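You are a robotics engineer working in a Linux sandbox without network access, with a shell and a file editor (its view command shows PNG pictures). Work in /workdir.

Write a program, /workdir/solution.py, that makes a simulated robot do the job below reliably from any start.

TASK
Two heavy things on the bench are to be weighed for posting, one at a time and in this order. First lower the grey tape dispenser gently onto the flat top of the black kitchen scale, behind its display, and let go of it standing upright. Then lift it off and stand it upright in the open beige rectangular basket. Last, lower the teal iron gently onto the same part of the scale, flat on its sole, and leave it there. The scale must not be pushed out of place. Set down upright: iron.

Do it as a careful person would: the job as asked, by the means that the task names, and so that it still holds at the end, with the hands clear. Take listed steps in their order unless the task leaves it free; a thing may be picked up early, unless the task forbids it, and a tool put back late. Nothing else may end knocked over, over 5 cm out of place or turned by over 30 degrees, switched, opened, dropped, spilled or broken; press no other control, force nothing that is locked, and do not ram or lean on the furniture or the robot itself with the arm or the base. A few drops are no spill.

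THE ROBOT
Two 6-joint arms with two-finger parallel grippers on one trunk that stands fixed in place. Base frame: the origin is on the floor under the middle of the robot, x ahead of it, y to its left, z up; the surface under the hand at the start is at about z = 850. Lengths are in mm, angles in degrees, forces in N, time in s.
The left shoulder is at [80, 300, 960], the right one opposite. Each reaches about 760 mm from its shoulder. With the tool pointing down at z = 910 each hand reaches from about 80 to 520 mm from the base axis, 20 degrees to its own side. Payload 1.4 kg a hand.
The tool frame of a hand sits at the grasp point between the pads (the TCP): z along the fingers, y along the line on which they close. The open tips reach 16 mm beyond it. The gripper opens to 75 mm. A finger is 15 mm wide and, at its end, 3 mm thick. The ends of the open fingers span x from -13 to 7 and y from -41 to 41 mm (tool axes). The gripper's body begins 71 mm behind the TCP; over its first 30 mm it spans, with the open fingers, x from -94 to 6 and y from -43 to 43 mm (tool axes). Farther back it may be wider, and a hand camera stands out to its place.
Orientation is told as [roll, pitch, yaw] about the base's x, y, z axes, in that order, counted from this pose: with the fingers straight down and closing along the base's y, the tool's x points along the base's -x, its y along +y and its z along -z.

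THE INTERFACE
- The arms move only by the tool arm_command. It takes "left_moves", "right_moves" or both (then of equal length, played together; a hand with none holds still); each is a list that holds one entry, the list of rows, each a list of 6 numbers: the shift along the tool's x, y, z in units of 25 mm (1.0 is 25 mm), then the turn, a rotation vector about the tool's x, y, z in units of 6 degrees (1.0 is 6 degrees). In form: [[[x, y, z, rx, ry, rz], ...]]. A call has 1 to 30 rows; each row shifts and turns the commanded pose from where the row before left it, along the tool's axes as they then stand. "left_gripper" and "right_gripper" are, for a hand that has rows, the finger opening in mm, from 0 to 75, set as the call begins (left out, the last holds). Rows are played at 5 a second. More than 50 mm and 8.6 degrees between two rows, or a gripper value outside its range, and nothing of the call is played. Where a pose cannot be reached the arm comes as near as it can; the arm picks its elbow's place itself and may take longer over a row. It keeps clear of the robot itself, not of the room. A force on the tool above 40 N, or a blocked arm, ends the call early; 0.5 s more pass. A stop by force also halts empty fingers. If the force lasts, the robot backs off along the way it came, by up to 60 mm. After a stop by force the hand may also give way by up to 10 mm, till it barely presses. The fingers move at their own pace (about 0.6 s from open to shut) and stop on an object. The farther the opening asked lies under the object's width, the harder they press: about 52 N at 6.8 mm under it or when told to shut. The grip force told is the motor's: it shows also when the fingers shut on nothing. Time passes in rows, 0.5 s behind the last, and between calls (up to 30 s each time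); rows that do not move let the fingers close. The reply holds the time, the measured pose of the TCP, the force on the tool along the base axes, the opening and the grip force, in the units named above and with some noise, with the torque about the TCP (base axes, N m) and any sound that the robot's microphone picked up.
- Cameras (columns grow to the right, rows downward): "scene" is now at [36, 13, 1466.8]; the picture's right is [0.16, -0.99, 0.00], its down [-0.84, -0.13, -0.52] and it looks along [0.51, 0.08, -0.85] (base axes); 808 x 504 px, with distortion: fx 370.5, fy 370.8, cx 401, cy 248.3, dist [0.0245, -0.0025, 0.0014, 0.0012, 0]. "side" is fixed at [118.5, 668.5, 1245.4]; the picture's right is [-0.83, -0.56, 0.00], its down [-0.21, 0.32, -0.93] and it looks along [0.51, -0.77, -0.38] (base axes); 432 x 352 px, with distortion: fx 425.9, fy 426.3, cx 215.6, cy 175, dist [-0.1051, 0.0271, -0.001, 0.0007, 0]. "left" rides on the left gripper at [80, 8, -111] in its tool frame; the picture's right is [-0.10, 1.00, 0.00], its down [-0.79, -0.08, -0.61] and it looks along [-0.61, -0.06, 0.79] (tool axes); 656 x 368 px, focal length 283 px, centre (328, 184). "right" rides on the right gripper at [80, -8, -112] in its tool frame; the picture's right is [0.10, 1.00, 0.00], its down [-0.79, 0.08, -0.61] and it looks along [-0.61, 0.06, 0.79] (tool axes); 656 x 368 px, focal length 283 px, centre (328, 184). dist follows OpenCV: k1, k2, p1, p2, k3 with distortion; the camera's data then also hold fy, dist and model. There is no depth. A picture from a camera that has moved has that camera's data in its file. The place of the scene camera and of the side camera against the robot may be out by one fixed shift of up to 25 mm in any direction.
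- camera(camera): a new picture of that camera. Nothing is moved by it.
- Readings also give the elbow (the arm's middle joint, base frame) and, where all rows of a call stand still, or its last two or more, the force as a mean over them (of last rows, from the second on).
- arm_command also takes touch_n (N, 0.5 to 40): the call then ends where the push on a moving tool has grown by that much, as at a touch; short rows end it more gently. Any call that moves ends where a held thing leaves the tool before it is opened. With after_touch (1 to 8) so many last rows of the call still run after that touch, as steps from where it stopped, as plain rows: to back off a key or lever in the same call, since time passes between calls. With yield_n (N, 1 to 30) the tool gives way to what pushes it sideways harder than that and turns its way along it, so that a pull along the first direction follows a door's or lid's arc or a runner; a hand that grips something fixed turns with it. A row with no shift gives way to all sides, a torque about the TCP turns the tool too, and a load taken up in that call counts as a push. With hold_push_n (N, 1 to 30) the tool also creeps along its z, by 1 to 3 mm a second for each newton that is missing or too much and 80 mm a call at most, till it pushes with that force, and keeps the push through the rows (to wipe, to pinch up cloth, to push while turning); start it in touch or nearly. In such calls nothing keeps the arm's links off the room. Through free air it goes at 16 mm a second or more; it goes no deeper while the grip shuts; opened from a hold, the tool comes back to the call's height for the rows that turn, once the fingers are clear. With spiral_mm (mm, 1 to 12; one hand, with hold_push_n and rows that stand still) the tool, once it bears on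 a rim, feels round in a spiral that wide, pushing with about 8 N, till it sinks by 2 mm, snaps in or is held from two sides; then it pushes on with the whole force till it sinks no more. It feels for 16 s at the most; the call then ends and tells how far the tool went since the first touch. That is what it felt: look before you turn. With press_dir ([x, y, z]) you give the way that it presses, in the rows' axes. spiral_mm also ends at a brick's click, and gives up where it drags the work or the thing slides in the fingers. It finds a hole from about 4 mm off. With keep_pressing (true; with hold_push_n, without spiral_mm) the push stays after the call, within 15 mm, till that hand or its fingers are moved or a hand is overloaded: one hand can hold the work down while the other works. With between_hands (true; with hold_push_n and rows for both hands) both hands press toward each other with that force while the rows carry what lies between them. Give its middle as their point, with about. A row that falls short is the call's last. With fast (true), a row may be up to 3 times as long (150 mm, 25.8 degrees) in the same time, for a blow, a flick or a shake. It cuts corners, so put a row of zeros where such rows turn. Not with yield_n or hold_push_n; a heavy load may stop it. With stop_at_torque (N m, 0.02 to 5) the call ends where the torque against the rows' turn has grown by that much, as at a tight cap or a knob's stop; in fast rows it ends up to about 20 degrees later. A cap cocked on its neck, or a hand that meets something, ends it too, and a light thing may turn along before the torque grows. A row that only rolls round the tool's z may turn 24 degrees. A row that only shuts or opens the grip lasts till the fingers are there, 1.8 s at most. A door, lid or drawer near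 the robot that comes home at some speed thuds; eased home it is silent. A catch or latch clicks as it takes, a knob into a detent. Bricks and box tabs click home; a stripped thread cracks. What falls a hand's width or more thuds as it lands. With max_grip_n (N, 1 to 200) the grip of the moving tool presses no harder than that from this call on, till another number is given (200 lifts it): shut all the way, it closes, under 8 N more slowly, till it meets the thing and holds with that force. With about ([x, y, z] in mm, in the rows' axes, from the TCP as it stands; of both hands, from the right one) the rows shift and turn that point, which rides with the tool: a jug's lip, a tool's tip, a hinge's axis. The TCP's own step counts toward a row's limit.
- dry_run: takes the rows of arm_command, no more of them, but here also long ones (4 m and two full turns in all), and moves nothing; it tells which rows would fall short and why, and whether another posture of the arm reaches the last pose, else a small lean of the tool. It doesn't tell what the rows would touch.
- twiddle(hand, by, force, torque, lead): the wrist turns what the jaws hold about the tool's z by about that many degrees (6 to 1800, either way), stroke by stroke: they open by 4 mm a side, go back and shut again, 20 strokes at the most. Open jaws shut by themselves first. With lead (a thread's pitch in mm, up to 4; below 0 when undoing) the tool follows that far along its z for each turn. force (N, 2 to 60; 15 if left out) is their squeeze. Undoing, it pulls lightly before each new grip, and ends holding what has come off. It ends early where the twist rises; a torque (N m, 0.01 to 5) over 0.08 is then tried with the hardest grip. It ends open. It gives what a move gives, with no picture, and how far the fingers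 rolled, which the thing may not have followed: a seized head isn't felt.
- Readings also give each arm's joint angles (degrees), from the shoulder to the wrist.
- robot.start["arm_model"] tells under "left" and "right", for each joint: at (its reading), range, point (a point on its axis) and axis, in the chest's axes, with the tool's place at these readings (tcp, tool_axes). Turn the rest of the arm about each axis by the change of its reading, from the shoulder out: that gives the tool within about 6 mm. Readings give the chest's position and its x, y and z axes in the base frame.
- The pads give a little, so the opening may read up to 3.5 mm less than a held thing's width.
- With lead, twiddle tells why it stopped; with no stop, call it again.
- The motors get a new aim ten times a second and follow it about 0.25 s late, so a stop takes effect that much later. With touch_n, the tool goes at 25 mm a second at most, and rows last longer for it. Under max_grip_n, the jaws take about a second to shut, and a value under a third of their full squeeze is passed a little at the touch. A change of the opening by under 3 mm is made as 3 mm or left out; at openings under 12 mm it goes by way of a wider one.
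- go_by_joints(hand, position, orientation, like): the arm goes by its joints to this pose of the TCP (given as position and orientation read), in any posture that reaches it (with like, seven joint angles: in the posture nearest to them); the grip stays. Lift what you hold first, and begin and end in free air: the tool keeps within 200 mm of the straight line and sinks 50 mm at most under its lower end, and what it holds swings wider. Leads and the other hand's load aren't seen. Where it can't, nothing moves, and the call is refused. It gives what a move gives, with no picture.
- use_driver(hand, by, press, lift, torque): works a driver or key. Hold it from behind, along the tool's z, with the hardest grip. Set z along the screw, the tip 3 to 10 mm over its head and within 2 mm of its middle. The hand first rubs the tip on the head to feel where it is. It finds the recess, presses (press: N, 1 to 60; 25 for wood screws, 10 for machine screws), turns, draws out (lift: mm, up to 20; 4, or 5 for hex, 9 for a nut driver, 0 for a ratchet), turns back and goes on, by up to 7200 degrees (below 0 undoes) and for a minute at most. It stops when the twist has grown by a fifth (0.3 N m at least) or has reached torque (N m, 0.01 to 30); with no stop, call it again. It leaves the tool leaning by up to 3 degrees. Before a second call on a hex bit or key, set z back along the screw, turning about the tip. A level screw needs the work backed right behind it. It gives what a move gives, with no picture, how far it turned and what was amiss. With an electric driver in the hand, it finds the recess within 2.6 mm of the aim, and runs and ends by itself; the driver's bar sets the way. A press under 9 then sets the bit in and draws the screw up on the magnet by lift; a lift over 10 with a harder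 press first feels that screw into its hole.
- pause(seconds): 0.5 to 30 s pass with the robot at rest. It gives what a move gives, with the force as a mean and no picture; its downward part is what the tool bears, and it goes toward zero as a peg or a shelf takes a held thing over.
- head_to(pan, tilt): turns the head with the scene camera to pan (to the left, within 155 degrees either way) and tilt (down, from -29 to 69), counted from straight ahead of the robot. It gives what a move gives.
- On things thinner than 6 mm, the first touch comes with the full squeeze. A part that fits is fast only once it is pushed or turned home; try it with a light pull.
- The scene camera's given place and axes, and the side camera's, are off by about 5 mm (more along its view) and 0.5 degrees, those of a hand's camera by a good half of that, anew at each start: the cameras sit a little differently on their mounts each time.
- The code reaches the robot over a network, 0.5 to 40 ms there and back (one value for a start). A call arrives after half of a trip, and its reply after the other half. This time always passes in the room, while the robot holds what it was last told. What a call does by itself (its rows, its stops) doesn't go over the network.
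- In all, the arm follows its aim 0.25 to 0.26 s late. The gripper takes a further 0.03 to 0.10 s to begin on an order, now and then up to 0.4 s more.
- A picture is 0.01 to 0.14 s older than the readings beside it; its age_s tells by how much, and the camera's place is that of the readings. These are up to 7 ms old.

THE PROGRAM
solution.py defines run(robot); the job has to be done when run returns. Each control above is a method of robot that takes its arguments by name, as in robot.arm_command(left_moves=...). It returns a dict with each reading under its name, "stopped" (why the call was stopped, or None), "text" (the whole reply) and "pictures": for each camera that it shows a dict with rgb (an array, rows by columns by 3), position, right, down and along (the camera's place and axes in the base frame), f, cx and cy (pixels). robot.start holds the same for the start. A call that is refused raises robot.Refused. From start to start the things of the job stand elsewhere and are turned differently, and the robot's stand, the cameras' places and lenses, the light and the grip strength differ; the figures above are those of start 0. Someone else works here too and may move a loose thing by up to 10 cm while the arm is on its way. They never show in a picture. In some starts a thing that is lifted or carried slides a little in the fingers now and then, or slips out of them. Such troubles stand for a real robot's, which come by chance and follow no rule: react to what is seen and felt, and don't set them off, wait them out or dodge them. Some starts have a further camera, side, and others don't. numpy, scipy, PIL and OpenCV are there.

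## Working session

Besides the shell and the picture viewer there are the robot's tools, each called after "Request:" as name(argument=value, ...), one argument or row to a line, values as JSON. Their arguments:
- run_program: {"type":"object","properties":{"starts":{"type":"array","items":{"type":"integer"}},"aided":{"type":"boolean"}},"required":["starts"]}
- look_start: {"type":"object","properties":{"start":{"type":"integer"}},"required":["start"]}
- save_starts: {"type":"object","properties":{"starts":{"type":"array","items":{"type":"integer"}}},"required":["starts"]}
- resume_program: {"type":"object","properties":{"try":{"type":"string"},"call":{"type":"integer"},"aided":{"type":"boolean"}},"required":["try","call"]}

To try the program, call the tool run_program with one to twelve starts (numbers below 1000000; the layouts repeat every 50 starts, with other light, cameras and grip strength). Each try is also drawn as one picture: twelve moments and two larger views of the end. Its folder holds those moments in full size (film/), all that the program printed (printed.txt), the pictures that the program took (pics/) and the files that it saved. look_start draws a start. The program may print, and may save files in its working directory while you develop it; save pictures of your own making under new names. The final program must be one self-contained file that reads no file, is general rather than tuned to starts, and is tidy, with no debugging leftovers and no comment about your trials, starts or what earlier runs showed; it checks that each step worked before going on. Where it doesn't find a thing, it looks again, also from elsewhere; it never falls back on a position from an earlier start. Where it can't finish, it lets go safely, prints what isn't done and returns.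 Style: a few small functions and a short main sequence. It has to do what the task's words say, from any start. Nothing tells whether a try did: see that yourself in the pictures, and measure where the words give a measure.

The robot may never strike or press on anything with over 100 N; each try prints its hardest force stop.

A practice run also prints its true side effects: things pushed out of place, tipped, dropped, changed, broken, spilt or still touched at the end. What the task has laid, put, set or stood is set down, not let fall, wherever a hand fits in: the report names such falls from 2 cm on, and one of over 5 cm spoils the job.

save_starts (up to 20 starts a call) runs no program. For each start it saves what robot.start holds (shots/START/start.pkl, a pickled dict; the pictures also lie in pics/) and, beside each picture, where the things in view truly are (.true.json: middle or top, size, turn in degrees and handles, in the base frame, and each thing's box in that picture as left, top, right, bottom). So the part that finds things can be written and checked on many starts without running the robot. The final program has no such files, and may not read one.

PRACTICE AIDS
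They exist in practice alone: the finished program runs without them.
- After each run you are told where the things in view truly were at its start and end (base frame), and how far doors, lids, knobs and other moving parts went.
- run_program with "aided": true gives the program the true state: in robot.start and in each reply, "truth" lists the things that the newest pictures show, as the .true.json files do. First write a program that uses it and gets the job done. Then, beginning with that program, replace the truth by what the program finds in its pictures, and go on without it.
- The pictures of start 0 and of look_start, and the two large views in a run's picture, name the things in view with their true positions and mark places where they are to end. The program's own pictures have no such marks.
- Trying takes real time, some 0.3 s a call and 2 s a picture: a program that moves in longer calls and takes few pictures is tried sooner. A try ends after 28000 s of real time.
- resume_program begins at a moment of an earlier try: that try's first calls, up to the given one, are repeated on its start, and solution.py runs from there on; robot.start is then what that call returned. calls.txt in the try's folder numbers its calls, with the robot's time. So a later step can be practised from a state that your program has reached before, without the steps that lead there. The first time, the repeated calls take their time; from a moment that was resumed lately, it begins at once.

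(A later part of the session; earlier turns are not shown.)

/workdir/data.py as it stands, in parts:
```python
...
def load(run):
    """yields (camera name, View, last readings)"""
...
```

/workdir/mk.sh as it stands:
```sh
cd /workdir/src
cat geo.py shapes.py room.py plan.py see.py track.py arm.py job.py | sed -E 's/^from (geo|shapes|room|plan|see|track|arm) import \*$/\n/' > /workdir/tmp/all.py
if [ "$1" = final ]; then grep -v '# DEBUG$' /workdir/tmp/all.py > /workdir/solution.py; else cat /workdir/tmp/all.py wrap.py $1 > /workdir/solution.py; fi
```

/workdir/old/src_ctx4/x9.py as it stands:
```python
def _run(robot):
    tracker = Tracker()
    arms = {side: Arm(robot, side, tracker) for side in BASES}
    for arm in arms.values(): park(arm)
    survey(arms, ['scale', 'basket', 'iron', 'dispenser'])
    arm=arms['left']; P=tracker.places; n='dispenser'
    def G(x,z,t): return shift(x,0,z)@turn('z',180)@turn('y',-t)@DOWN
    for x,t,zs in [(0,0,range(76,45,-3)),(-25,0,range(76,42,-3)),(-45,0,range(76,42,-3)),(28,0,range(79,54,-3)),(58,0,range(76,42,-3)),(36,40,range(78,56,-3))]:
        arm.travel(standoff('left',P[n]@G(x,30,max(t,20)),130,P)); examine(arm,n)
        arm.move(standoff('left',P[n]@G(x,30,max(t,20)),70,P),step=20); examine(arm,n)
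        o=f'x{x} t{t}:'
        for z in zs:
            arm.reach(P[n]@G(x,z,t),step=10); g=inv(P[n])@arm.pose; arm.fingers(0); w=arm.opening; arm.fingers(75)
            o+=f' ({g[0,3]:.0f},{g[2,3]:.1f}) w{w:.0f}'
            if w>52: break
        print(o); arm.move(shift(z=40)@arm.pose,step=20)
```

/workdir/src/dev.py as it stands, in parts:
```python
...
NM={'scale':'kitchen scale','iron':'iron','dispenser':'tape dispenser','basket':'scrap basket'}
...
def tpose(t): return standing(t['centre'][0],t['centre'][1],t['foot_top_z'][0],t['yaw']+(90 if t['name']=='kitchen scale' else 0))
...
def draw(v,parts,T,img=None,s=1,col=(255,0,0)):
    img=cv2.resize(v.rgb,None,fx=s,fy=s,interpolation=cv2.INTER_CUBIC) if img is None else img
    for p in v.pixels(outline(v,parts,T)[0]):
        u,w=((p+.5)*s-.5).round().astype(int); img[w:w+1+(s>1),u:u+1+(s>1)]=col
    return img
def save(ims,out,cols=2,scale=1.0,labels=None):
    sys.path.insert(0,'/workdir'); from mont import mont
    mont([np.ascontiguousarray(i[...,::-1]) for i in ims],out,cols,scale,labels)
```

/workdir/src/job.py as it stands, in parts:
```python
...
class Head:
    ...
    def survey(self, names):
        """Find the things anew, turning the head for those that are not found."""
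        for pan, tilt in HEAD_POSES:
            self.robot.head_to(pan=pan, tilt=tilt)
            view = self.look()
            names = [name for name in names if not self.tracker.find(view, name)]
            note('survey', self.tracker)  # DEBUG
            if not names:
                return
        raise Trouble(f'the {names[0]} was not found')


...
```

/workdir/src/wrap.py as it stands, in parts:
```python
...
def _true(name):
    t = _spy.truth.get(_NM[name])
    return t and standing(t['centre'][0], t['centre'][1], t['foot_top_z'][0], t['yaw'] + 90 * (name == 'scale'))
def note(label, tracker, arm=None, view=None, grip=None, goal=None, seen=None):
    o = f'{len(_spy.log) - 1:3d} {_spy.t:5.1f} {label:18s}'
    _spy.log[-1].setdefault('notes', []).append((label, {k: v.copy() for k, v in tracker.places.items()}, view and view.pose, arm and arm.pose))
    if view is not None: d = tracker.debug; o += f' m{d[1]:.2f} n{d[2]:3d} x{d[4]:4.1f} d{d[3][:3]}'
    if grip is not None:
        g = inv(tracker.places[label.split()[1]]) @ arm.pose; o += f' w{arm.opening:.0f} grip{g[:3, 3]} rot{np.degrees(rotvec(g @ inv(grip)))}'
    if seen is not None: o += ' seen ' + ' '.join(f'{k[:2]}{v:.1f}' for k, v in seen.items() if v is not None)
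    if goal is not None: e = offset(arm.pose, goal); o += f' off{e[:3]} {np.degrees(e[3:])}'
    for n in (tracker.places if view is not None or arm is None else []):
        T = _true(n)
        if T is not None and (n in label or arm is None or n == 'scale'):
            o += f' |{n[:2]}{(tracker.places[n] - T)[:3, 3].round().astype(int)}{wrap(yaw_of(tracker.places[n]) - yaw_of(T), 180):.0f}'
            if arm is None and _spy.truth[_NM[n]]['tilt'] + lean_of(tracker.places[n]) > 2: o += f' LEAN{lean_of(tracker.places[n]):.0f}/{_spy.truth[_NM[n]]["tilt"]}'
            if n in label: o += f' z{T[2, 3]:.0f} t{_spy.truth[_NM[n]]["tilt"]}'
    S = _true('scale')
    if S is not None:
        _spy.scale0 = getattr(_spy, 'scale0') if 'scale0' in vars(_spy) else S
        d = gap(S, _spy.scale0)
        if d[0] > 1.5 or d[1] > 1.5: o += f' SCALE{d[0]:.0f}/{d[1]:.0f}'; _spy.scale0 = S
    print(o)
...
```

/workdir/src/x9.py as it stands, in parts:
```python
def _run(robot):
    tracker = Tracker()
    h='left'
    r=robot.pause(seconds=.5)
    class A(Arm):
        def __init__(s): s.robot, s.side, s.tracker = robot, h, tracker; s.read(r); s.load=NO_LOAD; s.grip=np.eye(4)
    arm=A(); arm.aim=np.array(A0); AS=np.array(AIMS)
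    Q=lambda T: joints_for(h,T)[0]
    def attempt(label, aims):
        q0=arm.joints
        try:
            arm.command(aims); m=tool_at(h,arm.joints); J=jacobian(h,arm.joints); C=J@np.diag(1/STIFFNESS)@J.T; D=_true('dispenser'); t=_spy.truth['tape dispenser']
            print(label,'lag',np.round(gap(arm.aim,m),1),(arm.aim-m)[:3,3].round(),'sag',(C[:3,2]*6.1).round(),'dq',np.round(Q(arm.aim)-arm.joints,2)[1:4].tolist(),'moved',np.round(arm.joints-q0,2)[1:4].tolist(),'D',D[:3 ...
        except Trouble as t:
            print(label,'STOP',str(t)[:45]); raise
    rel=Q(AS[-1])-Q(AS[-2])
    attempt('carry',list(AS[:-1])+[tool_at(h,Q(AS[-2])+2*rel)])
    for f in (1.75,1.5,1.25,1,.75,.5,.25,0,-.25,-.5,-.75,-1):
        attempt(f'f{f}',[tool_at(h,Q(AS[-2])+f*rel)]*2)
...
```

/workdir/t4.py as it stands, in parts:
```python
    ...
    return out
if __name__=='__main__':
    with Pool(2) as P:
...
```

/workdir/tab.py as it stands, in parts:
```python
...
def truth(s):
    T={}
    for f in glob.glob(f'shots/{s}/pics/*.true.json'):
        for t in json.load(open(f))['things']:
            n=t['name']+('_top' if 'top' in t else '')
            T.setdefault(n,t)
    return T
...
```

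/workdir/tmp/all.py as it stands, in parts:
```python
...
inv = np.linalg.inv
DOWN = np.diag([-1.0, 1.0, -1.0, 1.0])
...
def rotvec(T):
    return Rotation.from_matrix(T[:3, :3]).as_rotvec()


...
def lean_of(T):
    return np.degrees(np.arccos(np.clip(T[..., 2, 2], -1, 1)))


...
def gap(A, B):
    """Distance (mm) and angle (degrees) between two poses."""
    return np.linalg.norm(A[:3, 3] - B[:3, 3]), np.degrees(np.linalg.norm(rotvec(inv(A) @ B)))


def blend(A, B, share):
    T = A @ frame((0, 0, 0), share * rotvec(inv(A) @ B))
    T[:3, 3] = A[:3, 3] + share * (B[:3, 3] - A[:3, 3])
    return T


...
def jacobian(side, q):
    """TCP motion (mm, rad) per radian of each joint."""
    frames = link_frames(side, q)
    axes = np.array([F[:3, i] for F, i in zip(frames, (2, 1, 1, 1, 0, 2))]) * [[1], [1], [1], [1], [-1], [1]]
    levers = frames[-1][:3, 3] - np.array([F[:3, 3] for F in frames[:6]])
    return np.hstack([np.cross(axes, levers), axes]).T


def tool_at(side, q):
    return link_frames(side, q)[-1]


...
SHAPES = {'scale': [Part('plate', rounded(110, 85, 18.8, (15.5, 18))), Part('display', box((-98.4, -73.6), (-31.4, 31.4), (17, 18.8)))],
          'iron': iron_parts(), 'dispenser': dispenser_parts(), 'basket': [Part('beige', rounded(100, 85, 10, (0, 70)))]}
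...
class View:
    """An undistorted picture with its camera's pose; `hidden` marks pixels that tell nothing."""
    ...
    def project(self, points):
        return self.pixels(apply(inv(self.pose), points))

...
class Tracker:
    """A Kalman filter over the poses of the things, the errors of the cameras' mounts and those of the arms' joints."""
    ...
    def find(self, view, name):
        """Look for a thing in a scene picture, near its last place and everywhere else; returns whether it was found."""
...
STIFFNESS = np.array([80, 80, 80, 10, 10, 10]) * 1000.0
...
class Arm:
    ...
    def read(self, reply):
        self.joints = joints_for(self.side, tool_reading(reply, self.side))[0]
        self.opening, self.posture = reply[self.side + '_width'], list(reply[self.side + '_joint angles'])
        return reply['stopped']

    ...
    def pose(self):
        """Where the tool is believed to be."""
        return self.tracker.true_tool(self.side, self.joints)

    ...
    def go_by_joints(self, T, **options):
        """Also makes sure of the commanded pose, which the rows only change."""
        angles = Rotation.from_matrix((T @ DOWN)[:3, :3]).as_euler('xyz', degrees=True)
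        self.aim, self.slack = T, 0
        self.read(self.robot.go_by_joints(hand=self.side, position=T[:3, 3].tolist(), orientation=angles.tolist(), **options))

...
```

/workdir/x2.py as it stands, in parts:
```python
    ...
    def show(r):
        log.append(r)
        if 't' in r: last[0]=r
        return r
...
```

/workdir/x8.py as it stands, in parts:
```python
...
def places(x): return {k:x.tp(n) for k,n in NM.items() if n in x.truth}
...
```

Request:
run_program(
  starts=[12,15,16,1],
  aided=true,
)

```text
start 12: the program ran to its end; ended at 473 s after 193 calls; force stops 0; side effects: none; picture: runs/027_start12/film.png
truly, at the start (base frame, mm): tape dispenser middle [446.0, 57.0, 886.0], turned -32.0 degrees; kitchen scale pan top [478.0, -150.0, 868.0], turned -90.0 degrees; scrap basket top [712.0, -31.0, 856.0], turned -62.0 degrees; iron middle [613.0, -395.0, 926.0], turned 92.0 degrees; felt square middle [442.0, 288.0, 851.0], its own corners [[350.0, 398.0, 851.0], [331.0, 202.0, 851.0], [528.0, 182.0, 852.0], [548.0, 378.0, 851.0]], 100% lying open; kitchen scale tare button middle [374.0, -205.0, 869.0], slid to -0.0 (shut 0.0, open 2.0); kitchen scale middle [460.0, -150.0, 859.0], turned -90.0 degrees; tailors chalk drawer middle [536.0, -103.0, 688.0], slid to 0.0 (shut 0.0, open 382.0); linen square middle [715.0, 286.0, 851.0], its own corners [[606.0, 383.0, 852.0], [615.0, 188.0, 851.0], [812.0, 196.0, 853.0], [803.0, 390.0, 853.0]], 100% lying open; drum carder crank middle [546.0, 570.0, 996.0], turned to 0.0 degrees (shut 0.0, open 360.0); drum carder drum middle [650.0, 570.0, 960.0], turned to 0.0 degrees (shut 0.0, open 360.0); scrap basket middle [712.0, -31.0, 885.0], turned -62.0 degrees; big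 beads drawer middle [536.0, -103.0, 510.0], slid to 0.0 (shut 0.0, open 382.0)
truly, at the end (base frame, mm): tape dispenser middle [696.0, -40.0, 892.0], turned -152.0 degrees; kitchen scale pan top [478.0, -150.0, 868.0], turned -90.0 degrees; iron middle [613.0, -395.0, 926.0], turned 92.0 degrees; drum carder crank middle [546.0, 570.0, 996.0], turned to 0.0 degrees (shut 0.0, open 360.0); foil board middle [170.0, -800.0, 852.0], turned -180.0 degrees; felt square middle [442.0, 288.0, 851.0], its own corners [[350.0, 398.0, 851.0], [331.0, 202.0, 851.0], [528.0, 182.0, 852.0], [548.0, 378.0, 851.0]], 100% lying open; kitchen scale tare button middle [374.0, -205.0, 869.0], slid to -0.0 (shut 0.0, open 2.0); wool feed board middle [470.0, 770.0, 862.0], turned -90.0 degrees; iron heat dial middle [612.0, -380.0, 929.0], turned to 0.0 degrees (shut 0.0, open 270.0); drum carder drum middle [650.0, 570.0, 960.0], turned to 0.0 degrees (shut 0.0, open 360.0); embossing mill crank middle [50.0, -883.0, 1001.0], turned to 0.0 degrees (shut 0.0, open 1080.0)
truly, parts that move: kitchen scale tare button slides from 0 (shut) to 2 (open) mm: -0 at the start, -0 to -0 on the way, -0 at the end; tailors chalk drawer slides from 0 (shut) to 382 (open) mm: 0 at the start, 0 to 0 on the way, 0 at the end; drum carder crank turns from 0 (shut) to 360 (open) degrees: 0 at the start, 0 to 0 on the way, 0 at the end; drum carder drum turns from 0 (shut) to 360 (open) degrees: 0 at the start, 0 to 0 on the way, 0 at the end; big beads drawer slides from 0 (shut) to 382 (open) mm: 0 at the start, 0 to 0 on the way, 0 at the end; iron heat dial turns from 0 (shut) to 270 (open) degrees: 0 at the start, 0 to 0 on the way, 0 at the end; embossing mill crank turns from 0 (shut)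 to 1080 (open) degrees: 0 at the start, 0 to 0 on the way, 0 at the end

start 15: the program ran to its end; ended at 388 s after 155 calls; force stops 0; side effects: none; picture: runs/027_start15/film.png
truly, at the start (base frame, mm): tape dispenser middle [382.0, 112.0, 886.0], turned -68.0 degrees; kitchen scale pan top [478.0, -100.0, 868.0], turned -90.0 degrees; scrap basket top [735.0, 95.0, 856.0], turned 81.0 degrees; iron middle [470.0, -365.0, 926.0], turned -44.0 degrees; felt square middle [442.0, 338.0, 851.0], its own corners [[350.0, 448.0, 851.0], [331.0, 252.0, 851.0], [528.0, 232.0, 852.0], [548.0, 428.0, 851.0]], 100% lying open; kitchen scale tare button middle [374.0, -155.0, 869.0], slid to -0.0 (shut 0.0, open 2.0); iron heat dial middle [481.0, -375.0, 929.0], turned to 0.0 degrees (shut 0.0, open 270.0); kitchen scale middle [460.0, -100.0, 859.0], turned -90.0 degrees; linen square middle [715.0, 336.0, 851.0], its own corners [[606.0, 433.0, 852.0], [615.0, 238.0, 851.0], [812.0, 246.0, 853.0], [803.0, 440.0, 853.0]], 100% lying open; tailors chalk drawer middle [536.0, -53.0, 688.0], slid to 0.0 (shut 0.0, open 382.0); scrap basket middle [735.0, 95.0, 885.0], turned 81.0 degrees; drum carder drum middle [650.0, 620.0, 960.0], turned to 0.0 degrees (shut 0.0, open 360.0)
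truly, at the end (base frame, mm): tape dispenser middle [737.0, 115.0, 892.0], turned 172.0 degrees; kitchen scale pan top [478.0, -100.0, 868.0], turned -90.0 degrees; scrap basket top [732.0, 97.0, 856.0], turned 82.0 degrees; iron middle [482.0, -104.0, 944.0], turned 84.0 degrees; drum carder crank middle [546.0, 620.0, 996.0], turned to 0.0 degrees (shut 0.0, open 360.0); foil board middle [170.0, -750.0, 852.0], turned -180.0 degrees; felt square middle [442.0, 338.0, 851.0], its own corners [[350.0, 448.0, 851.0], [331.0, 252.0, 851.0], [528.0, 232.0, 852.0], [548.0, 428.0, 851.0]], 100% lying open; embossing mill crank middle [50.0, -833.0, 1001.0], turned to 0.0 degrees (shut 0.0, open 1080.0); wool feed board middle [470.0, 820.0, 862.0], turned -90.0 degrees; drum carder drum middle [650.0, 620.0, 960.0], turned to 0.0 degrees (shut 0.0, open 360.0); kitchen scale tare button middle [374.0, -155.0, 869.0], slid to -0.0 (shut 0.0, open 2.0)
truly, parts that move: kitchen scale tare button slides from 0 (shut) to 2 (open) mm: -0 at the start, -0 to -0 on the way, -0 at the end; iron heat dial turns from 0 (shut) to 270 (open) degrees: 0 at the start, 0 to 0 on the way, 0 at the end; tailors chalk drawer slides from 0 (shut) to 382 (open) mm: 0 at the start, 0 to 0 on the way, 0 at the end; drum carder drum turns from 0 (shut) to 360 (open) degrees: 0 at the start, 0 to 0 on the way, 0 at the end; embossing mill crank turns from 0 (shut) to 1080 (open) degrees: 0 at the start, 0 to 0 on the way, 0 at the end; drum carder crank turns from 0 (shut) to 360 (open) degrees: 0 at the start, 0 to 0 on the way, 0 at the end; big beads drawer slides from 0 (shut) to 382 (open) mm: 0 at the start, 0 to 0 on the way, 0 at the end

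start 16: the program ran to its end; ended at 354 s after 129 calls; force stops 0; side effects: scrap basket was pushed out of place; picture: runs/027_start16/film.png
truly, at the start (base frame, mm): tape dispenser middle [437.0, 134.0, 886.0], turned -150.0 degrees; kitchen scale pan top [528.0, -100.0, 868.0], turned -90.0 degrees; scrap basket top [810.0, 94.0, 856.0], turned -141.0 degrees; iron middle [634.0, -438.0, 926.0], turned 37.0 degrees; felt square middle [492.0, 338.0, 851.0], its own corners [[400.0, 448.0, 851.0], [381.0, 252.0, 851.0], [578.0, 232.0, 852.0], [598.0, 428.0, 851.0]], 100% lying open; kitchen scale tare button middle [424.0, -155.0, 869.0], slid to -0.0 (shut 0.0, open 2.0); kitchen scale middle [510.0, -100.0, 859.0], turned -90.0 degrees; iron heat dial middle [646.0, -429.0, 929.0], turned to 0.0 degrees (shut 0.0, open 270.0); tailors chalk drawer middle [586.0, -53.0, 688.0], slid to 0.0 (shut 0.0, open 382.0); linen square middle [765.0, 336.0, 851.0], its own corners [[656.0, 433.0, 852.0], [665.0, 238.0, 851.0], [862.0, 246.0, 853.0], [853.0, 440.0, 853.0]], 100% lying open; drum carder crank middle [596.0, 620.0, 996.0], turned to 0.0 degrees (shut 0.0, open 360.0); drum carder drum middle [700.0, 620.0, 960.0], turned to 0.0 degrees (shut 0.0, open 360.0)
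truly, at the end (base frame, mm): tape dispenser middle [703.0, 55.0, 892.0], turned -147.0 degrees; kitchen scale pan top [528.0, -100.0, 868.0], turned -90.0 degrees; iron middle [634.0, -438.0, 926.0], turned 37.0 degrees; foil board middle [220.0, -750.0, 852.0], turned -180.0 degrees; embossing mill crank middle [100.0, -833.0, 1001.0], turned to 0.0 degrees (shut 0.0, open 1080.0); felt square middle [492.0, 338.0, 851.0], its own corners [[400.0, 448.0, 851.0], [381.0, 252.0, 851.0], [578.0, 232.0, 852.0], [598.0, 428.0, 851.0]], 100% lying open; foil board middle [-20.0, -750.0, 852.0], turned -180.0 degrees; iron heat dial middle [646.0, -429.0, 929.0], turned to 0.0 degrees (shut 0.0, open 270.0)
truly, parts that move: kitchen scale tare button slides from 0 (shut) to 2 (open) mm: -0 at the start, -0 to -0 on the way, -0 at the end; iron heat dial turns from 0 (shut) to 270 (open) degrees: 0 at the start, 0 to 0 on the way, 0 at the end; tailors chalk drawer slides from 0 (shut) to 382 (open) mm: 0 at the start, 0 to 0 on the way, 0 at the end; drum carder crank turns from 0 (shut) to 360 (open) degrees: 0 at the start, 0 to 0 on the way, 0 at the end; drum carder drum turns from 0 (shut) to 360 (open) degrees: 0 at the start, 0 to 0 on the way, 0 at the end; embossing mill crank turns from 0 (shut) to 1080 (open) degrees: 0 at the start, 0 to 0 on the way, 0 at the end; big beads drawer slides from 0 (shut) to 382 (open) mm: 0 at the start, 0 to 0 on the way, 0 at the end

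start 1: the program ran to its end; ended at 236 s after 95 calls; force stops 0; side effects: none; picture: runs/027_start1/film.png
truly, at the start (base frame, mm): tape dispenser middle [400.0, 183.0, 886.0], turned -159.0 degrees; kitchen scale pan top [528.0, -50.0, 868.0], turned -90.0 degrees; scrap basket top [794.0, 89.0, 856.0], turned 15.0 degrees; iron middle [475.0, -314.0, 926.0], turned 153.0 degrees; felt square middle [492.0, 388.0, 851.0], its own corners [[400.0, 498.0, 851.0], [381.0, 302.0, 851.0], [578.0, 282.0, 852.0], [598.0, 478.0, 851.0]], 100% lying open; iron heat dial middle [462.0, -307.0, 929.0], turned to 0.0 degrees (shut 0.0, open 270.0); kitchen scale tare button middle [424.0, -105.0, 869.0], slid to -0.0 (shut 0.0, open 2.0); foil board middle [220.0, -700.0, 852.0], turned -180.0 degrees; kitchen scale middle [510.0, -50.0, 859.0], turned -90.0 degrees; linen square middle [765.0, 386.0, 851.0], its own corners [[656.0, 483.0, 852.0], [665.0, 288.0, 851.0], [862.0, 296.0, 853.0], [853.0, 490.0, 853.0]], 100% lying open; tailors chalk drawer middle [586.0, -3.0, 688.0], slid to 0.0 (shut 0.0, open 382.0); drum carder crank middle [596.0, 670.0, 996.0], turned to 0.0 degrees (shut 0.0, open 360.0); scrap basket middle [794.0, 89.0, 885.0], turned 15.0 degrees
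truly, at the end (base frame, mm): tape dispenser middle [758.0, 95.0, 892.0], turned 164.0 degrees; kitchen scale pan top [528.0, -50.0, 868.0], turned -90.0 degrees; iron middle [526.0, -49.0, 944.0], turned -100.0 degrees; foil board middle [220.0, -700.0, 852.0], turned -180.0 degrees; embossing mill crank middle [100.0, -783.0, 1001.0], turned to 0.0 degrees (shut 0.0, open 1080.0); felt square middle [492.0, 388.0, 851.0], its own corners [[400.0, 498.0, 851.0], [381.0, 302.0, 851.0], [578.0, 282.0, 852.0], [598.0, 478.0, 851.0]], 100% lying open; drum carder crank middle [596.0, 670.0, 996.0], turned to 0.0 degrees (shut 0.0, open 360.0); embossing mill bed middle [200.0, -900.0, 885.0], slid to 0.0 (shut 0.0, open 200.0); embossing mill pattern roll middle [100.0, -900.0, 916.0], turned to 0.0 degrees (shut 0.0, open 360.0)
truly, parts that move: iron heat dial turns from 0 (shut) to 270 (open) degrees: 0 at the start, 0 to 0 on the way, 0 at the end; kitchen scale tare button slides from 0 (shut) to 2 (open) mm: -0 at the start, -0 to -0 on the way, -0 at the end; tailors chalk drawer slides from 0 (shut) to 382 (open) mm: 0 at the start, 0 to 0 on the way, 0 at the end; drum carder crank turns from 0 (shut) to 360 (open) degrees: 0 at the start, 0 to 0 on the way, 0 at the end; embossing mill bed slides from 0 (shut) to 200 (open) mm: 0 at the start, 0 to 0 on the way, 0 at the end; big beads drawer slides from 0 (shut) to 382 (open) mm: 0 at the start, 0 to 0 on the way, 0 at the end; embossing mill crank turns from 0 (shut) to 1080 (open) degrees: 0 at the start, 0 to 0 on the way, 0 at the end; embossing mill pattern roll turns from 0 (shut) to 360 (open) degrees: 0 at the start, 0 to 0 on the way, 0 at the end
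```

```bash
cd /workdir && cat > s.sh <<'E'
# very short view: plans, troubles, surveys
for d in runs/$1*; do echo "== $d"; grep -E "PLAN|Trouble|!!|SCALE|LEAN|END|Error|review|Traceback|not done|${2:-NOTHING}" $d/out.txt | sed -E 's/\|sc\[[^|]*//; s/ +/ /g; s/\[ /[/g; s/stopped in row/row/; s/; the commanded pose.*//; s/dispenser/D/g; s/ x ?[0-9.]+ d\[[^]]*\]//; s/\. / /g; s/\.\]/]/g' | cut -c1-130; done
E
sh s.sh 027
```

```text
== runs/027_start1
PLAN left D ['scale', 'basket'] 1.67 [10 0 23] 40 spot [18 0] 125
PLAN left D ['basket'] 1.08 [34 0 67] 66 spot [-8 6] 150
 !! 136.6 row 25 (left hand): the arm was blocked
Trouble: row 25 (left hand): the arm was blocked
 65 163.7 survey |ba[24 5 0]-0 |ir[8 -1 0]-0 |di[6 4 36]1 LEAN25/0
PLAN right iron ['scale'] 0.11 [14.7 1 120.6] 41 spot [18 0] -100
 review ('iron', 0.64, 0.64, False, array([0., 0]))
 review ('iron', 0.63, 0.63, False, array([0., 0]))
END 235.7
== runs/027_start12
PLAN turn 8.51 0.68 [2 0 22] 10
 review ('D', -0.44, 1.63, np.True_, array([77., 2]))
Trouble: the D is not where it was.
PLAN turn 4.51 3.77 [16 0 31] 53
Trouble: the D is not where it was.
PLAN turn 3.75 3.37 [16 0 31] 53
PLAN right D ['scale', 'basket'] 2.25 [2 0 22] 30 spot [18 0] -80
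PLAN right D ['basket'] 1.92 [22 0 32] 53 spot [-4 0] 90
 review ('D', 0.54, 0.54, False, array([3., 1]))
 !! 288.4 row 19 (right hand): the arm was blocked
Trouble: row 19 (right hand): the arm was blocked
122 319.4 survey |ba[14 0 0]-0 |ir[-7 -7 0]-0 |di[1 -10 35]-1 LEAN25/0
124 323.2 survey |ba[14 0 0]-0 |ir[-7 -7 0]-0 |di[1 -10 35]-1 LEAN25/0
126 327.3 survey |ba[14 0 0]-0 |ir[-7 -7 0]-0 |di[-24 -2 32]-7 LEAN19/0
PLAN right D ['basket'] 9.85 [34 0 67] 66 spot [4 0] 48
 review ('D', 0.61, 0.61, False, array([0., 0]))
 review ('D', -0.06, 0.25, False, array([27., 42]))
Trouble: the D is not where it was.
142 366.5 survey |ba[8 -3 0]-1 |ir[-8 -7 0]-1 |di[-10 -10 25]-3 LEAN15/0
PLAN right D ['basket'] 1.0 [34 0 67] 66 spot [-8 0] 42
 review ('D', 0.41, 0.41, False, array([0., 0]))
Trouble: the D is not where it was.
PLAN right D ['basket'] 2.38 [34 0 67] 66 spot [3.1 0.6] 92
 !! 432.5 row 8 (right hand): the arm was blocked
Trouble: row 8 (right hand): the arm was blocked
 !! 436.8 row 9 (right hand): the arm was blocked
Trouble: row 9 (right hand): the arm was blocked
 !! 440.4 row 9 (right hand): the arm was blocked
Trouble: row 9 (right hand): the arm was blocked
189 464.7 survey |ba[3 -7 0]-1 |ir[-8 -7 0]-1 |di[4 -5 32]-1 LEAN23/0
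191 468.6 survey |ba[3 -7 0]-1 |ir[-8 -7 0]-1 |di[4 -5 32]-1 LEAN23/0
193 472.7 survey |ba[3 -7 0]-1 |ir[-8 -7 0]-1 |di[4 -5 32]-1 LEAN23/0
Traceback (most recent call last):
<run_path>.Trouble: the D was not found
END 472.7
== runs/027_start15
PLAN turn 19.49 0.91 [2 0 22] 10
 review ('D', -0.99, -0.68, False, array([93., 6]))
Trouble: the D is not where it was.
PLAN turn 296.87 1.03 [2 0 22] 10
PLAN left D ['scale', 'basket'] 0.95 [10 0 23] 40 spot [18 0] 125
PLAN left D ['basket'] 0.86 [34 0 67] 66 spot [16 -0] 90
PLAN right iron ['scale'] 0.09 [12.1 -1 120.8] 33 spot [18 -0] 85
 !! 307.4 row 7 (right hand): the held thing left the tool
Trouble: row 7 (right hand): the held thing left the tool
Trouble: the iron is not in the hand.
PLAN right iron ['scale'] 0.09 [12.1 -1 120.8] 33 spot [18 0] 85
 review ('iron', 0.67, 0.67, False, array([0., 0]))
END 388.0
== runs/027_start16
PLAN right D ['scale', 'basket'] 296.88 [10 0 23] 40 spot [18 0] -125
PLAN right D ['basket'] 301.16 [34 0 67] 66 spot [-12 30] 168
Trouble: the D does not go into the basket.
PLAN right D ['basket'] 51.16 [34 0 67] 66 spot [-12 30] 168
 !! 316.4 row 9 (right hand): the arm was blocked
Trouble: row 9 (right hand): the arm was blocked
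125 345.8 survey |ba[31 12 0]-1 |ir[13 2 0]-3 |di[18 0 35]-1 LEAN24/0
127 349.7 survey |ba[31 12 0]-1 |ir[13 2 0]-3 |di[18 0 35]-1 LEAN24/0
129 353.8 survey |ba[31 12 0]-1 |ir[13 2 0]-3 |di[18 0 35]-1 LEAN24/0
Traceback (most recent call last):
<run_path>.Trouble: the D was not found
END 353.8
```

```bash
cd /workdir && python - <<'E'
s=open('src/x9.py').read()
a=s.index("    for f in (1.75"); b=s.index("A0=[")
s=s[:a]+'''    def show(label,r):
        arm.read(r); m=tool_at(h,arm.joints); J=jacobian(h,arm.joints); C=J@np.diag(1/STIFFNESS)@J.T; D=_true('dispenser')
        print(label,round(r['t']-show.t,1),'STOP' if r['stopped'] else 'ok','lag',np.round(gap(arm.aim,m),1),'sag',np.linalg.norm(C[:3,2]*6.1).round(),'dq',np.round(Q(arm.aim)-arm.joints,2)[1:4].tolist(),'D',D[:3,3],r['left_width']); show.t=r['t']
        return r['stopped']
    show.t=_spy.t
    def gbj(T):
        arm.aim=T; angles = Rotation.from_matrix((T @ DOWN)[:3, :3]).as_euler('xyz', degrees=True)
        return robot.go_by_joints(hand=h, position=T[:3, 3].tolist(), orientation=angles.tolist(), like=arm.posture)
    def rows(T,n,**o):
        R=[]; o0=arm.aim
        for i in range(1,n+1):
            step=inv(arm.aim)@blend(o0,T,i/n); R.append(np.r_[step[:3, 3] / 25, np.degrees(rotvec(step)) / 6].tolist()); arm.aim=arm.aim@step
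        return robot.arm_command(left_moves=[R],**o)
    q=Q(AS[-2]); up=lambda d: tool_at(h,q-np.array([0,d,0,0,0,0]))
    for d in (0,2,6): show(f'gbj up{d}',gbj(up(d)))
    show('pause',robot.pause(seconds=1))
    for o in ({'touch_n':40},{'fast':True},{'left_gripper':0},{'stop_at_torque':5},{'max_grip_n':200},{'yield_n':30},{}):
        try: show('gbj',gbj(up(4))); show('gbj',gbj(up(6)))
        except robot.Refused as e: print('refused',e)
        show(str(o),rows(up(7),4,**o))
'''+s[b:]
open('src/x9.py','w').write(s)
E
sh mk.sh x9.py
```

```text
(no output)
```

Request:
resume_program(
  try="025_start12",
  call=79,
  aided=true,
)

```text
start 12: the program ran to its end; ended at 238 s after 27 calls; force stops 0; side effects: tape is still touched; picture: runs/028_start12/film.png
truly, at the start (base frame, mm): tape dispenser middle [446.0, 57.0, 886.0], turned -32.0 degrees; kitchen scale pan top [478.0, -150.0, 868.0], turned -90.0 degrees; scrap basket top [712.0, -31.0, 856.0], turned -62.0 degrees; iron middle [613.0, -395.0, 926.0], turned 92.0 degrees; felt square middle [442.0, 288.0, 851.0], its own corners [[350.0, 398.0, 851.0], [331.0, 202.0, 851.0], [528.0, 182.0, 852.0], [548.0, 378.0, 851.0]], 100% lying open; kitchen scale tare button middle [374.0, -205.0, 869.0], slid to -0.0 (shut 0.0, open 2.0); kitchen scale middle [460.0, -150.0, 859.0], turned -90.0 degrees; tailors chalk drawer middle [536.0, -103.0, 688.0], slid to 0.0 (shut 0.0, open 382.0); linen square middle [715.0, 286.0, 851.0], its own corners [[606.0, 383.0, 852.0], [615.0, 188.0, 851.0], [812.0, 196.0, 853.0], [803.0, 390.0, 853.0]], 100% lying open; drum carder crank middle [546.0, 570.0, 996.0], turned to 0.0 degrees (shut 0.0, open 360.0); drum carder drum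 middle [650.0, 570.0, 960.0], turned to 0.0 degrees (shut 0.0, open 360.0); scrap basket middle [712.0, -31.0, 885.0], turned -62.0 degrees; big beads drawer middle [536.0, -103.0, 510.0], slid to 0.0 (shut 0.0, open 382.0)
truly, at the end (base frame, mm): tape dispenser middle [688.0, -17.0, 977.0], turned 142.0 degrees; kitchen scale pan top [478.0, -150.0, 868.0], turned -90.0 degrees; scrap basket top [712.0, -31.0, 856.0], turned -62.0 degrees; iron middle [613.0, -395.0, 926.0], turned 92.0 degrees; scrap basket middle [712.0, -31.0, 885.0], turned -62.0 degrees; kitchen scale middle [460.0, -150.0, 859.0], turned -90.0 degrees; linen square middle [715.0, 286.0, 851.0], its own corners [[606.0, 383.0, 852.0], [615.0, 188.0, 851.0], [812.0, 196.0, 853.0], [803.0, 390.0, 853.0]], 100% lying open; tailors chalk drawer middle [536.0, -103.0, 688.0], slid to 0.0 (shut 0.0, open 382.0); foil board middle [170.0, -800.0, 852.0], turned -180.0 degrees; kitchen scale tare button middle [374.0, -205.0, 869.0], slid to -0.0 (shut 0.0, open 2.0); felt square middle [442.0, 288.0, 851.0], its own corners [[350.0, 398.0, 851.0], [331.0, 202.0, 851.0], [528.0, 182.0, 852.0], [548.0, 378.0, 851.0]], 100% lying open; iron heat dial middle [612.0, -380.0, 929.0], turned to 0.0 degrees (shut 0.0, open 270.0); embossing mill crank middle [50.0, -883.0, 1001.0], turned to 0.0 degrees (shut 0.0, open 1080.0)
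truly, parts that move: kitchen scale tare button slides from 0 (shut) to 2 (open) mm: -0 at the start, -0 to -0 on the way, -0 at the end; tailors chalk drawer slides from 0 (shut) to 382 (open) mm: 0 at the start, 0 to 0 on the way, 0 at the end; drum carder crank turns from 0 (shut) to 360 (open) degrees: 0 at the start, 0 to 0 on the way, 0 at the end; drum carder drum turns from 0 (shut) to 360 (open) degrees: 0 at the start, 0 to 0 on the way, 0 at the end; big beads drawer slides from 0 (shut) to 382 (open) mm: 0 at the start, 0 to 0 on the way, 0 at the end; iron heat dial turns from 0 (shut) to 270 (open) degrees: 0 at the start, 0 to 0 on the way, 0 at the end; embossing mill crank turns from 0 (shut) to 1080 (open) degrees: 0 at the start, 0 to 0 on the way, 0 at the end
```

```bash
cd /workdir && cat runs/028*/out.txt | cut -c1-200 | head -40
```

```text
carry lag [88.6 14. ] [ 9. -6. 88.] sag [14. -7. 80.] dq [-2.79, -2.42, -8.74] moved [23.38, -41.32, 7.19] D [715. -30. 927.] 9
gbj up0 0.8 ok lag [104.3  15.3] sag 81.0 dq [-4.52, -1.65, -9.23] D [714. -31. 927.] 18.7
gbj up2 0.8 ok lag [103.5  15.4] sag 82.0 dq [-4.43, -1.61, -9.36] D [713. -31. 950.] 18.7
gbj up6 0.8 ok lag [100.1  15.1] sag 82.0 dq [-3.86, -2.09, -9.19] D [708. -29. 999.] 18.7
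pause 1.5 ok lag [100.5  15.1] sag 82.0 dq [-3.91, -2.1, -9.15] D [708. -28. 999.] 18.7
gbj 0.8 ok lag [78.7 13.4] sag 82.0 dq [-2.05, -2.01, -9.32] D [708. -28. 999.] 18.7
gbj 0.7 ok lag [100.7  15.3] sag 82.0 dq [-3.87, -2.1, -9.31] D [708. -28. 999.] 18.7
   !! 217.4 stopped in row 4 (left hand): the arm was blocked; the commanded pose is now the measured one []
{'touch_n': 40} 1.9 STOP lag [183.3  28.7] sag 75.0 dq [-6.95, -3.96, -17.81] D [689. -19. 935.] 18.7
gbj 0.8 ok lag [107.5  16.2] sag 82.0 dq [-4.13, -2.43, -9.6] D [710. -28. 971.] 18.7
gbj 0.8 ok lag [112.5  16.5] sag 82.0 dq [-4.51, -2.59, -9.38] D [708. -28. 987.] 18.7
{'fast': True} 1.5 ok lag [110.3  16.3] sag 82.0 dq [-4.48, -2.32, -9.51] D [ 706.  -27. 1000.] 18.7
gbj 0.8 ok lag [76.9 13.3] sag 82.0 dq [-1.7, -2.29, -9.31] D [ 707.  -28. 1001.] 18.7
gbj 0.7 ok lag [102.8  15.6] sag 82.0 dq [-3.8, -2.41, -9.41] D [707. -28. 997.] 18.7
   !! 223.9 stopped in row 4 (left hand): the arm was blocked; the commanded pose is now the measured one []
{'left_gripper': 0} 1.9 STOP lag [183.1  28.8] sag 75.0 dq [-6.88, -3.95, -17.99] D [688. -19. 935.] 18.7
gbj 0.8 ok lag [109.5  16.3] sag 82.0 dq [-3.89, -3.2, -9.18] D [709. -27. 968.] 18.7
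gbj 0.8 ok lag [112.7  16.5] sag 82.0 dq [-4.5, -2.66, -9.31] D [708. -27. 987.] 18.7
   !! 227.3 stopped in row 4 (left hand): the arm was blocked; the commanded pose is now the measured one []
{'stop_at_torque': 5} 1.8 STOP lag [176.   27.8] sag 76.0 dq [-6.45, -3.93, -17.41] D [690. -18. 942.] 18.7
gbj 0.8 ok lag [109.6  16.3] sag 82.0 dq [-4.19, -2.71, -9.38] D [710. -28. 968.] 18.7
gbj 0.8 ok lag [111.8  16.4] sag 82.0 dq [-4.45, -2.65, -9.26] D [708. -27. 988.] 18.7
   !! 230.7 stopped in row 4 (left hand): the arm was blocked; the commanded pose is now the measured one []
{'max_grip_n': 200} 1.8 STOP lag [178.3  28.1] sag 75.0 dq [-6.58, -3.97, -17.54] D [690. -18. 940.] 18.7
gbj 0.8 ok lag [105.9  15.8] sag 82.0 dq [-3.71, -3.08, -9.06] D [710. -27. 971.] 18.7
gbj 0.8 ok lag [115.   16.6] sag 82.0 dq [-4.7, -2.74, -9.14] D [709. -27. 985.] 18.7
   !! 234.1 stopped in row 4 (left hand): the arm was blocked; the commanded pose is now the measured one []
{'yield_n': 30} 1.8 STOP lag [176.8  28. ] sag 75.0 dq [-6.42, -3.99, -17.58] D [690. -18. 941.] 18.7
gbj 0.8 ok lag [110.7  16.4] sag 82.0 dq [-3.97, -3.24, -9.15] D [710. -27. 967.] 18.7
gbj 0.8 ok lag [114.3  16.6] sag 82.0 dq [-4.46, -3.01, -9.11] D [708. -26. 986.] 18.7
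   !! 237.6 stopped in row 4 (left hand): the arm was blocked; the commanded pose is now the measured one []
{} 1.9 STOP lag [180.1  28.4] sag 75.0 dq [-6.46, -4.35, -17.6] D [689. -17. 938.] 18.7
END 237.6
```

```bash
cd /workdir && cat > vs.py <<'E'
# crops of scene surveys round the basket: vs.py RUN:k ...
import sys; sys.path.insert(0,'src')
from dev import *
ims=[]
for a in sys.argv[1:]:
    run,k=a.split(':'); r=pickle.load(open(glob.glob('runs/'+run+'*')[0]+'/log.pkl','rb'))[int(k)]
    v=View(r['pictures']['scene']); label,places,pose,tool=r['notes'][-1]
    if pose is not None: v.pose=pose
    img=None
    for n,col in (('basket',(255,0,0)),('dispenser',(0,0,255))): img=draw(v,SHAPES[n],places[n],img,4,col)
    c=(v.project([places['dispenser'][:3,3]])[0]*4).astype(int)
    ims.append(img[max(0,c[1]-220):c[1]+180,max(0,c[0]-220):c[0]+220])
save(ims,'tmp/v.png',3,1.0)
E
sed -i "s/note('survey', self.tracker)  # DEBUG/note('survey', self.tracker, pose=view.pose)  # DEBUG/" src/job.py
sed -i "s/goal=None, seen=None):/goal=None, seen=None, pose=None):/; s/view and view.pose, arm and arm.pose/view.pose if view else pose, arm and arm.pose/" src/wrap.py
grep -E "survey" runs/027_start1/out.txt runs/027_start16/out.txt| cut -c1-170; python vs.py 027_start1/:65 027_start12:122 027_start16:125 2>&1 | tail -3
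```

```text
runs/027_start1/out.txt:  8  19.6 survey             |sc[14  1  0]-0 |ba[14  2  0]-0 |ir[15 -3  0]0 |di[14  6  0]-0
runs/027_start1/out.txt: 35  92.7 survey             |sc[6 0 0]-0 |ba[7 1 0]-0 |ir[ 8 -1  0]0 |di[ 9 -1  0]-0
runs/027_start1/out.txt: 65 163.7 survey             |sc[ 6 -1  0]0 |ba[24  5  0]-0 |ir[ 8 -1  0]-0 |di[ 6  4 36]1 LEAN25/0
runs/027_start1/out.txt: 67 168.4 survey             |sc[ 7 -1  0]0 |ba[24  5  0]-0 |ir[ 9 -1  0]-0 |di[20  1  0]1
runs/027_start1/out.txt: 95 235.7 survey             |sc[ 6 -2  0]-0 |ba[10 -2  0]-1 |ir[ 6 -3  0]1 |di[14  2  0]0
runs/027_start16/out.txt:  8  19.7 survey             |sc[ 1 -9  0]-0 |ir[  2 -12   0]-2 |di[ 4 -5  0]0
runs/027_start16/out.txt: 34  89.6 survey             |sc[12  0  0]0 |ba[18  2  0]1 |ir[14 -2  0]-2 |di[14  0  0]1
runs/027_start16/out.txt: 92 265.9 survey             |sc[13  3  0]0 |ba[28 10  0]1 |ir[14  1  0]-3 |di[14  4  0]-0
runs/027_start16/out.txt:125 345.8 survey             |sc[13  4 -1]-0 |ba[31 12  0]-1 |ir[13  2  0]-3 |di[18  0 35]-1 LEAN24/0
runs/027_start16/out.txt:127 349.7 survey             |sc[13  4 -1]-0 |ba[31 12  0]-1 |ir[13  2  0]-3 |di[18  0 35]-1 LEAN24/0
runs/027_start16/out.txt:129 353.8 survey             |sc[13  4 -1]-0 |ba[31 12  0]-1 |ir[13  2  0]-3 |di[18  0 35]-1 LEAN24/0
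runs/027_start16/out.txt:    head.survey(['scale', 'basket', name])
runs/027_start16/out.txt:  File "solution.py", line 1230, in survey
    run,k=a.split(':'); r=pickle.load(open(glob.glob('runs/'+run+'*')[0]+'/log.pkl','rb'))[int(k)]
                                      ~~~~^^^^^^^^^^^^^^^^^^^^^^^^^^^^^^^^^^^^^^^^^^^^^^^
FileNotFoundError: [Errno 2] No such file or directory: 'runs/027_start1/film/log.pkl'
```

```bash
cd /workdir && export OMP_NUM_THREADS=1 OPENBLAS_NUM_THREADS=1; cat > t6.py <<'E'
# replay of the surveys of a run with one tracker, crops round the basket: t6.py RUN:k1,k2 ...
import sys; sys.path.insert(0,'src')
from dev import *
from multiprocessing import Pool
def job(a):
    run,ks=a.split(':'); ks=[int(k) for k in ks.split(',')]; log=pickle.load(open('runs/'+run+'/log.pkl','rb')); t=Tracker(); ims=[]; out=[]; truth={}
    for k,r in enumerate(log):
        truth.update({x['name']:x for x in r.get('truth',[]) if 'centre' in x})
        if k!=8 and k not in ks: continue
        v=View(r['pictures']['scene']); v.camera='scene'; v.robot_mask=v.hidden.copy()
        f=[t.find(v,n) for n in (('scale','basket','iron','dispenser') if k==8 else ('scale','basket','dispenser'))]
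        if k==8: continue
        L=inv(t.places['basket'])@t.places['dispenser']; off=(t.places['scale']-tpose(truth[NM['scale']]))[:3,3]
        out.append(f"{run} {k} {f} {t.reviewed} local {L[:3,3]} lean {lean_of(L):.0f} ba {(t.places['basket'][:3,3]-off)} true {truth[NM['basket']]['centre']} di {(t.places['dispenser'][:3,3]-off)} true {truth[NM['dispenser']]['centre']}")
        img=None
        for n,col in (('basket',(255,0,0)),('dispenser',(0,0,255))): v.hidden[:]=0; img=draw(v,SHAPES[n],t.places[n],img,4,col)
        c=(v.project([t.places['dispenser'][:3,3]])[0]*4).astype(int)
        ims.append(img[max(0,c[1]-220):c[1]+180,max(0,c[0]-220):c[0]+220])
    return ims,out
if __name__=='__main__':
    with Pool(2) as P: R=P.map(job,sys.argv[1:],1)
    print('\n'.join(o for r in R for o in r[1])); save([i for r in R for i in r[0]],'tmp/v.png',3,1.0)
E
python t6.py 027_start1:65 027_start12:122,189 027_start16:125 025_start12:94,283
```

```text
027_start1 65 [True, True, False] ('dispenser', -0.97, 0.55, np.True_, array([132.,  69.])) local [-337.4  200.2   -0.5] lean 0 ba [780.   87.6 850. ] true [774.0, 86.0, 885.0] di [400.6 187.7 849.9] true [758.0, 95.0, 892.0]
027_start12 122 [True, True, False] ('dispenser', -0.95, 0.57, np.True_, array([312.,  58.])) local [207.7 187.1  -0.5] lean 0 ba [710.3 -35.6 850. ] true [696.0, -40.0, 885.0] di [447.9  60.7 850. ] true [693.0, -39.0, 892.0]
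027_start12 189 [True, True, True] ('dispenser', -0.95, 1.07, np.True_, array([276., 120.])) local [0.2 3.5 6. ] lean 0 ba [707.7 -36.5 850. ] true [694.0, -40.0, 885.0] di [704.5 -38.1 856. ] true [696.0, -40.0, 892.0]
027_start16 125 [True, True, False] ('dispenser', -0.98, 0.32, False, array([265., 120.])) local [-150.   286.2   -0.1] lean 0 ba [749.9  47.4 849.9] true [735.0, 41.0, 885.0] di [439.9 138.5 850. ] true [703.0, 55.0, 892.0]
025_start12 94 [True, True, True] ('dispenser', -0.95, 1.0, np.True_, array([260., 175.])) local [13.  14.4  6. ] lean 0 ba [714.4 -21.8 850. ] true [706.0, -22.0, 885.0] di [695.6 -17.1 856. ] true [688.0, -19.0, 892.0]
025_start12 283 [True, True, True] ('dispenser', 0.29, 1.13, np.True_, array([30.,  3.])) local [ 5.7 16.8  6. ] lean 0 ba [684.  -2. 850.] true [677.0, -4.0, 885.0] di [666.6  -5.5 856. ] true [660.0, -8.0, 892.0]
```

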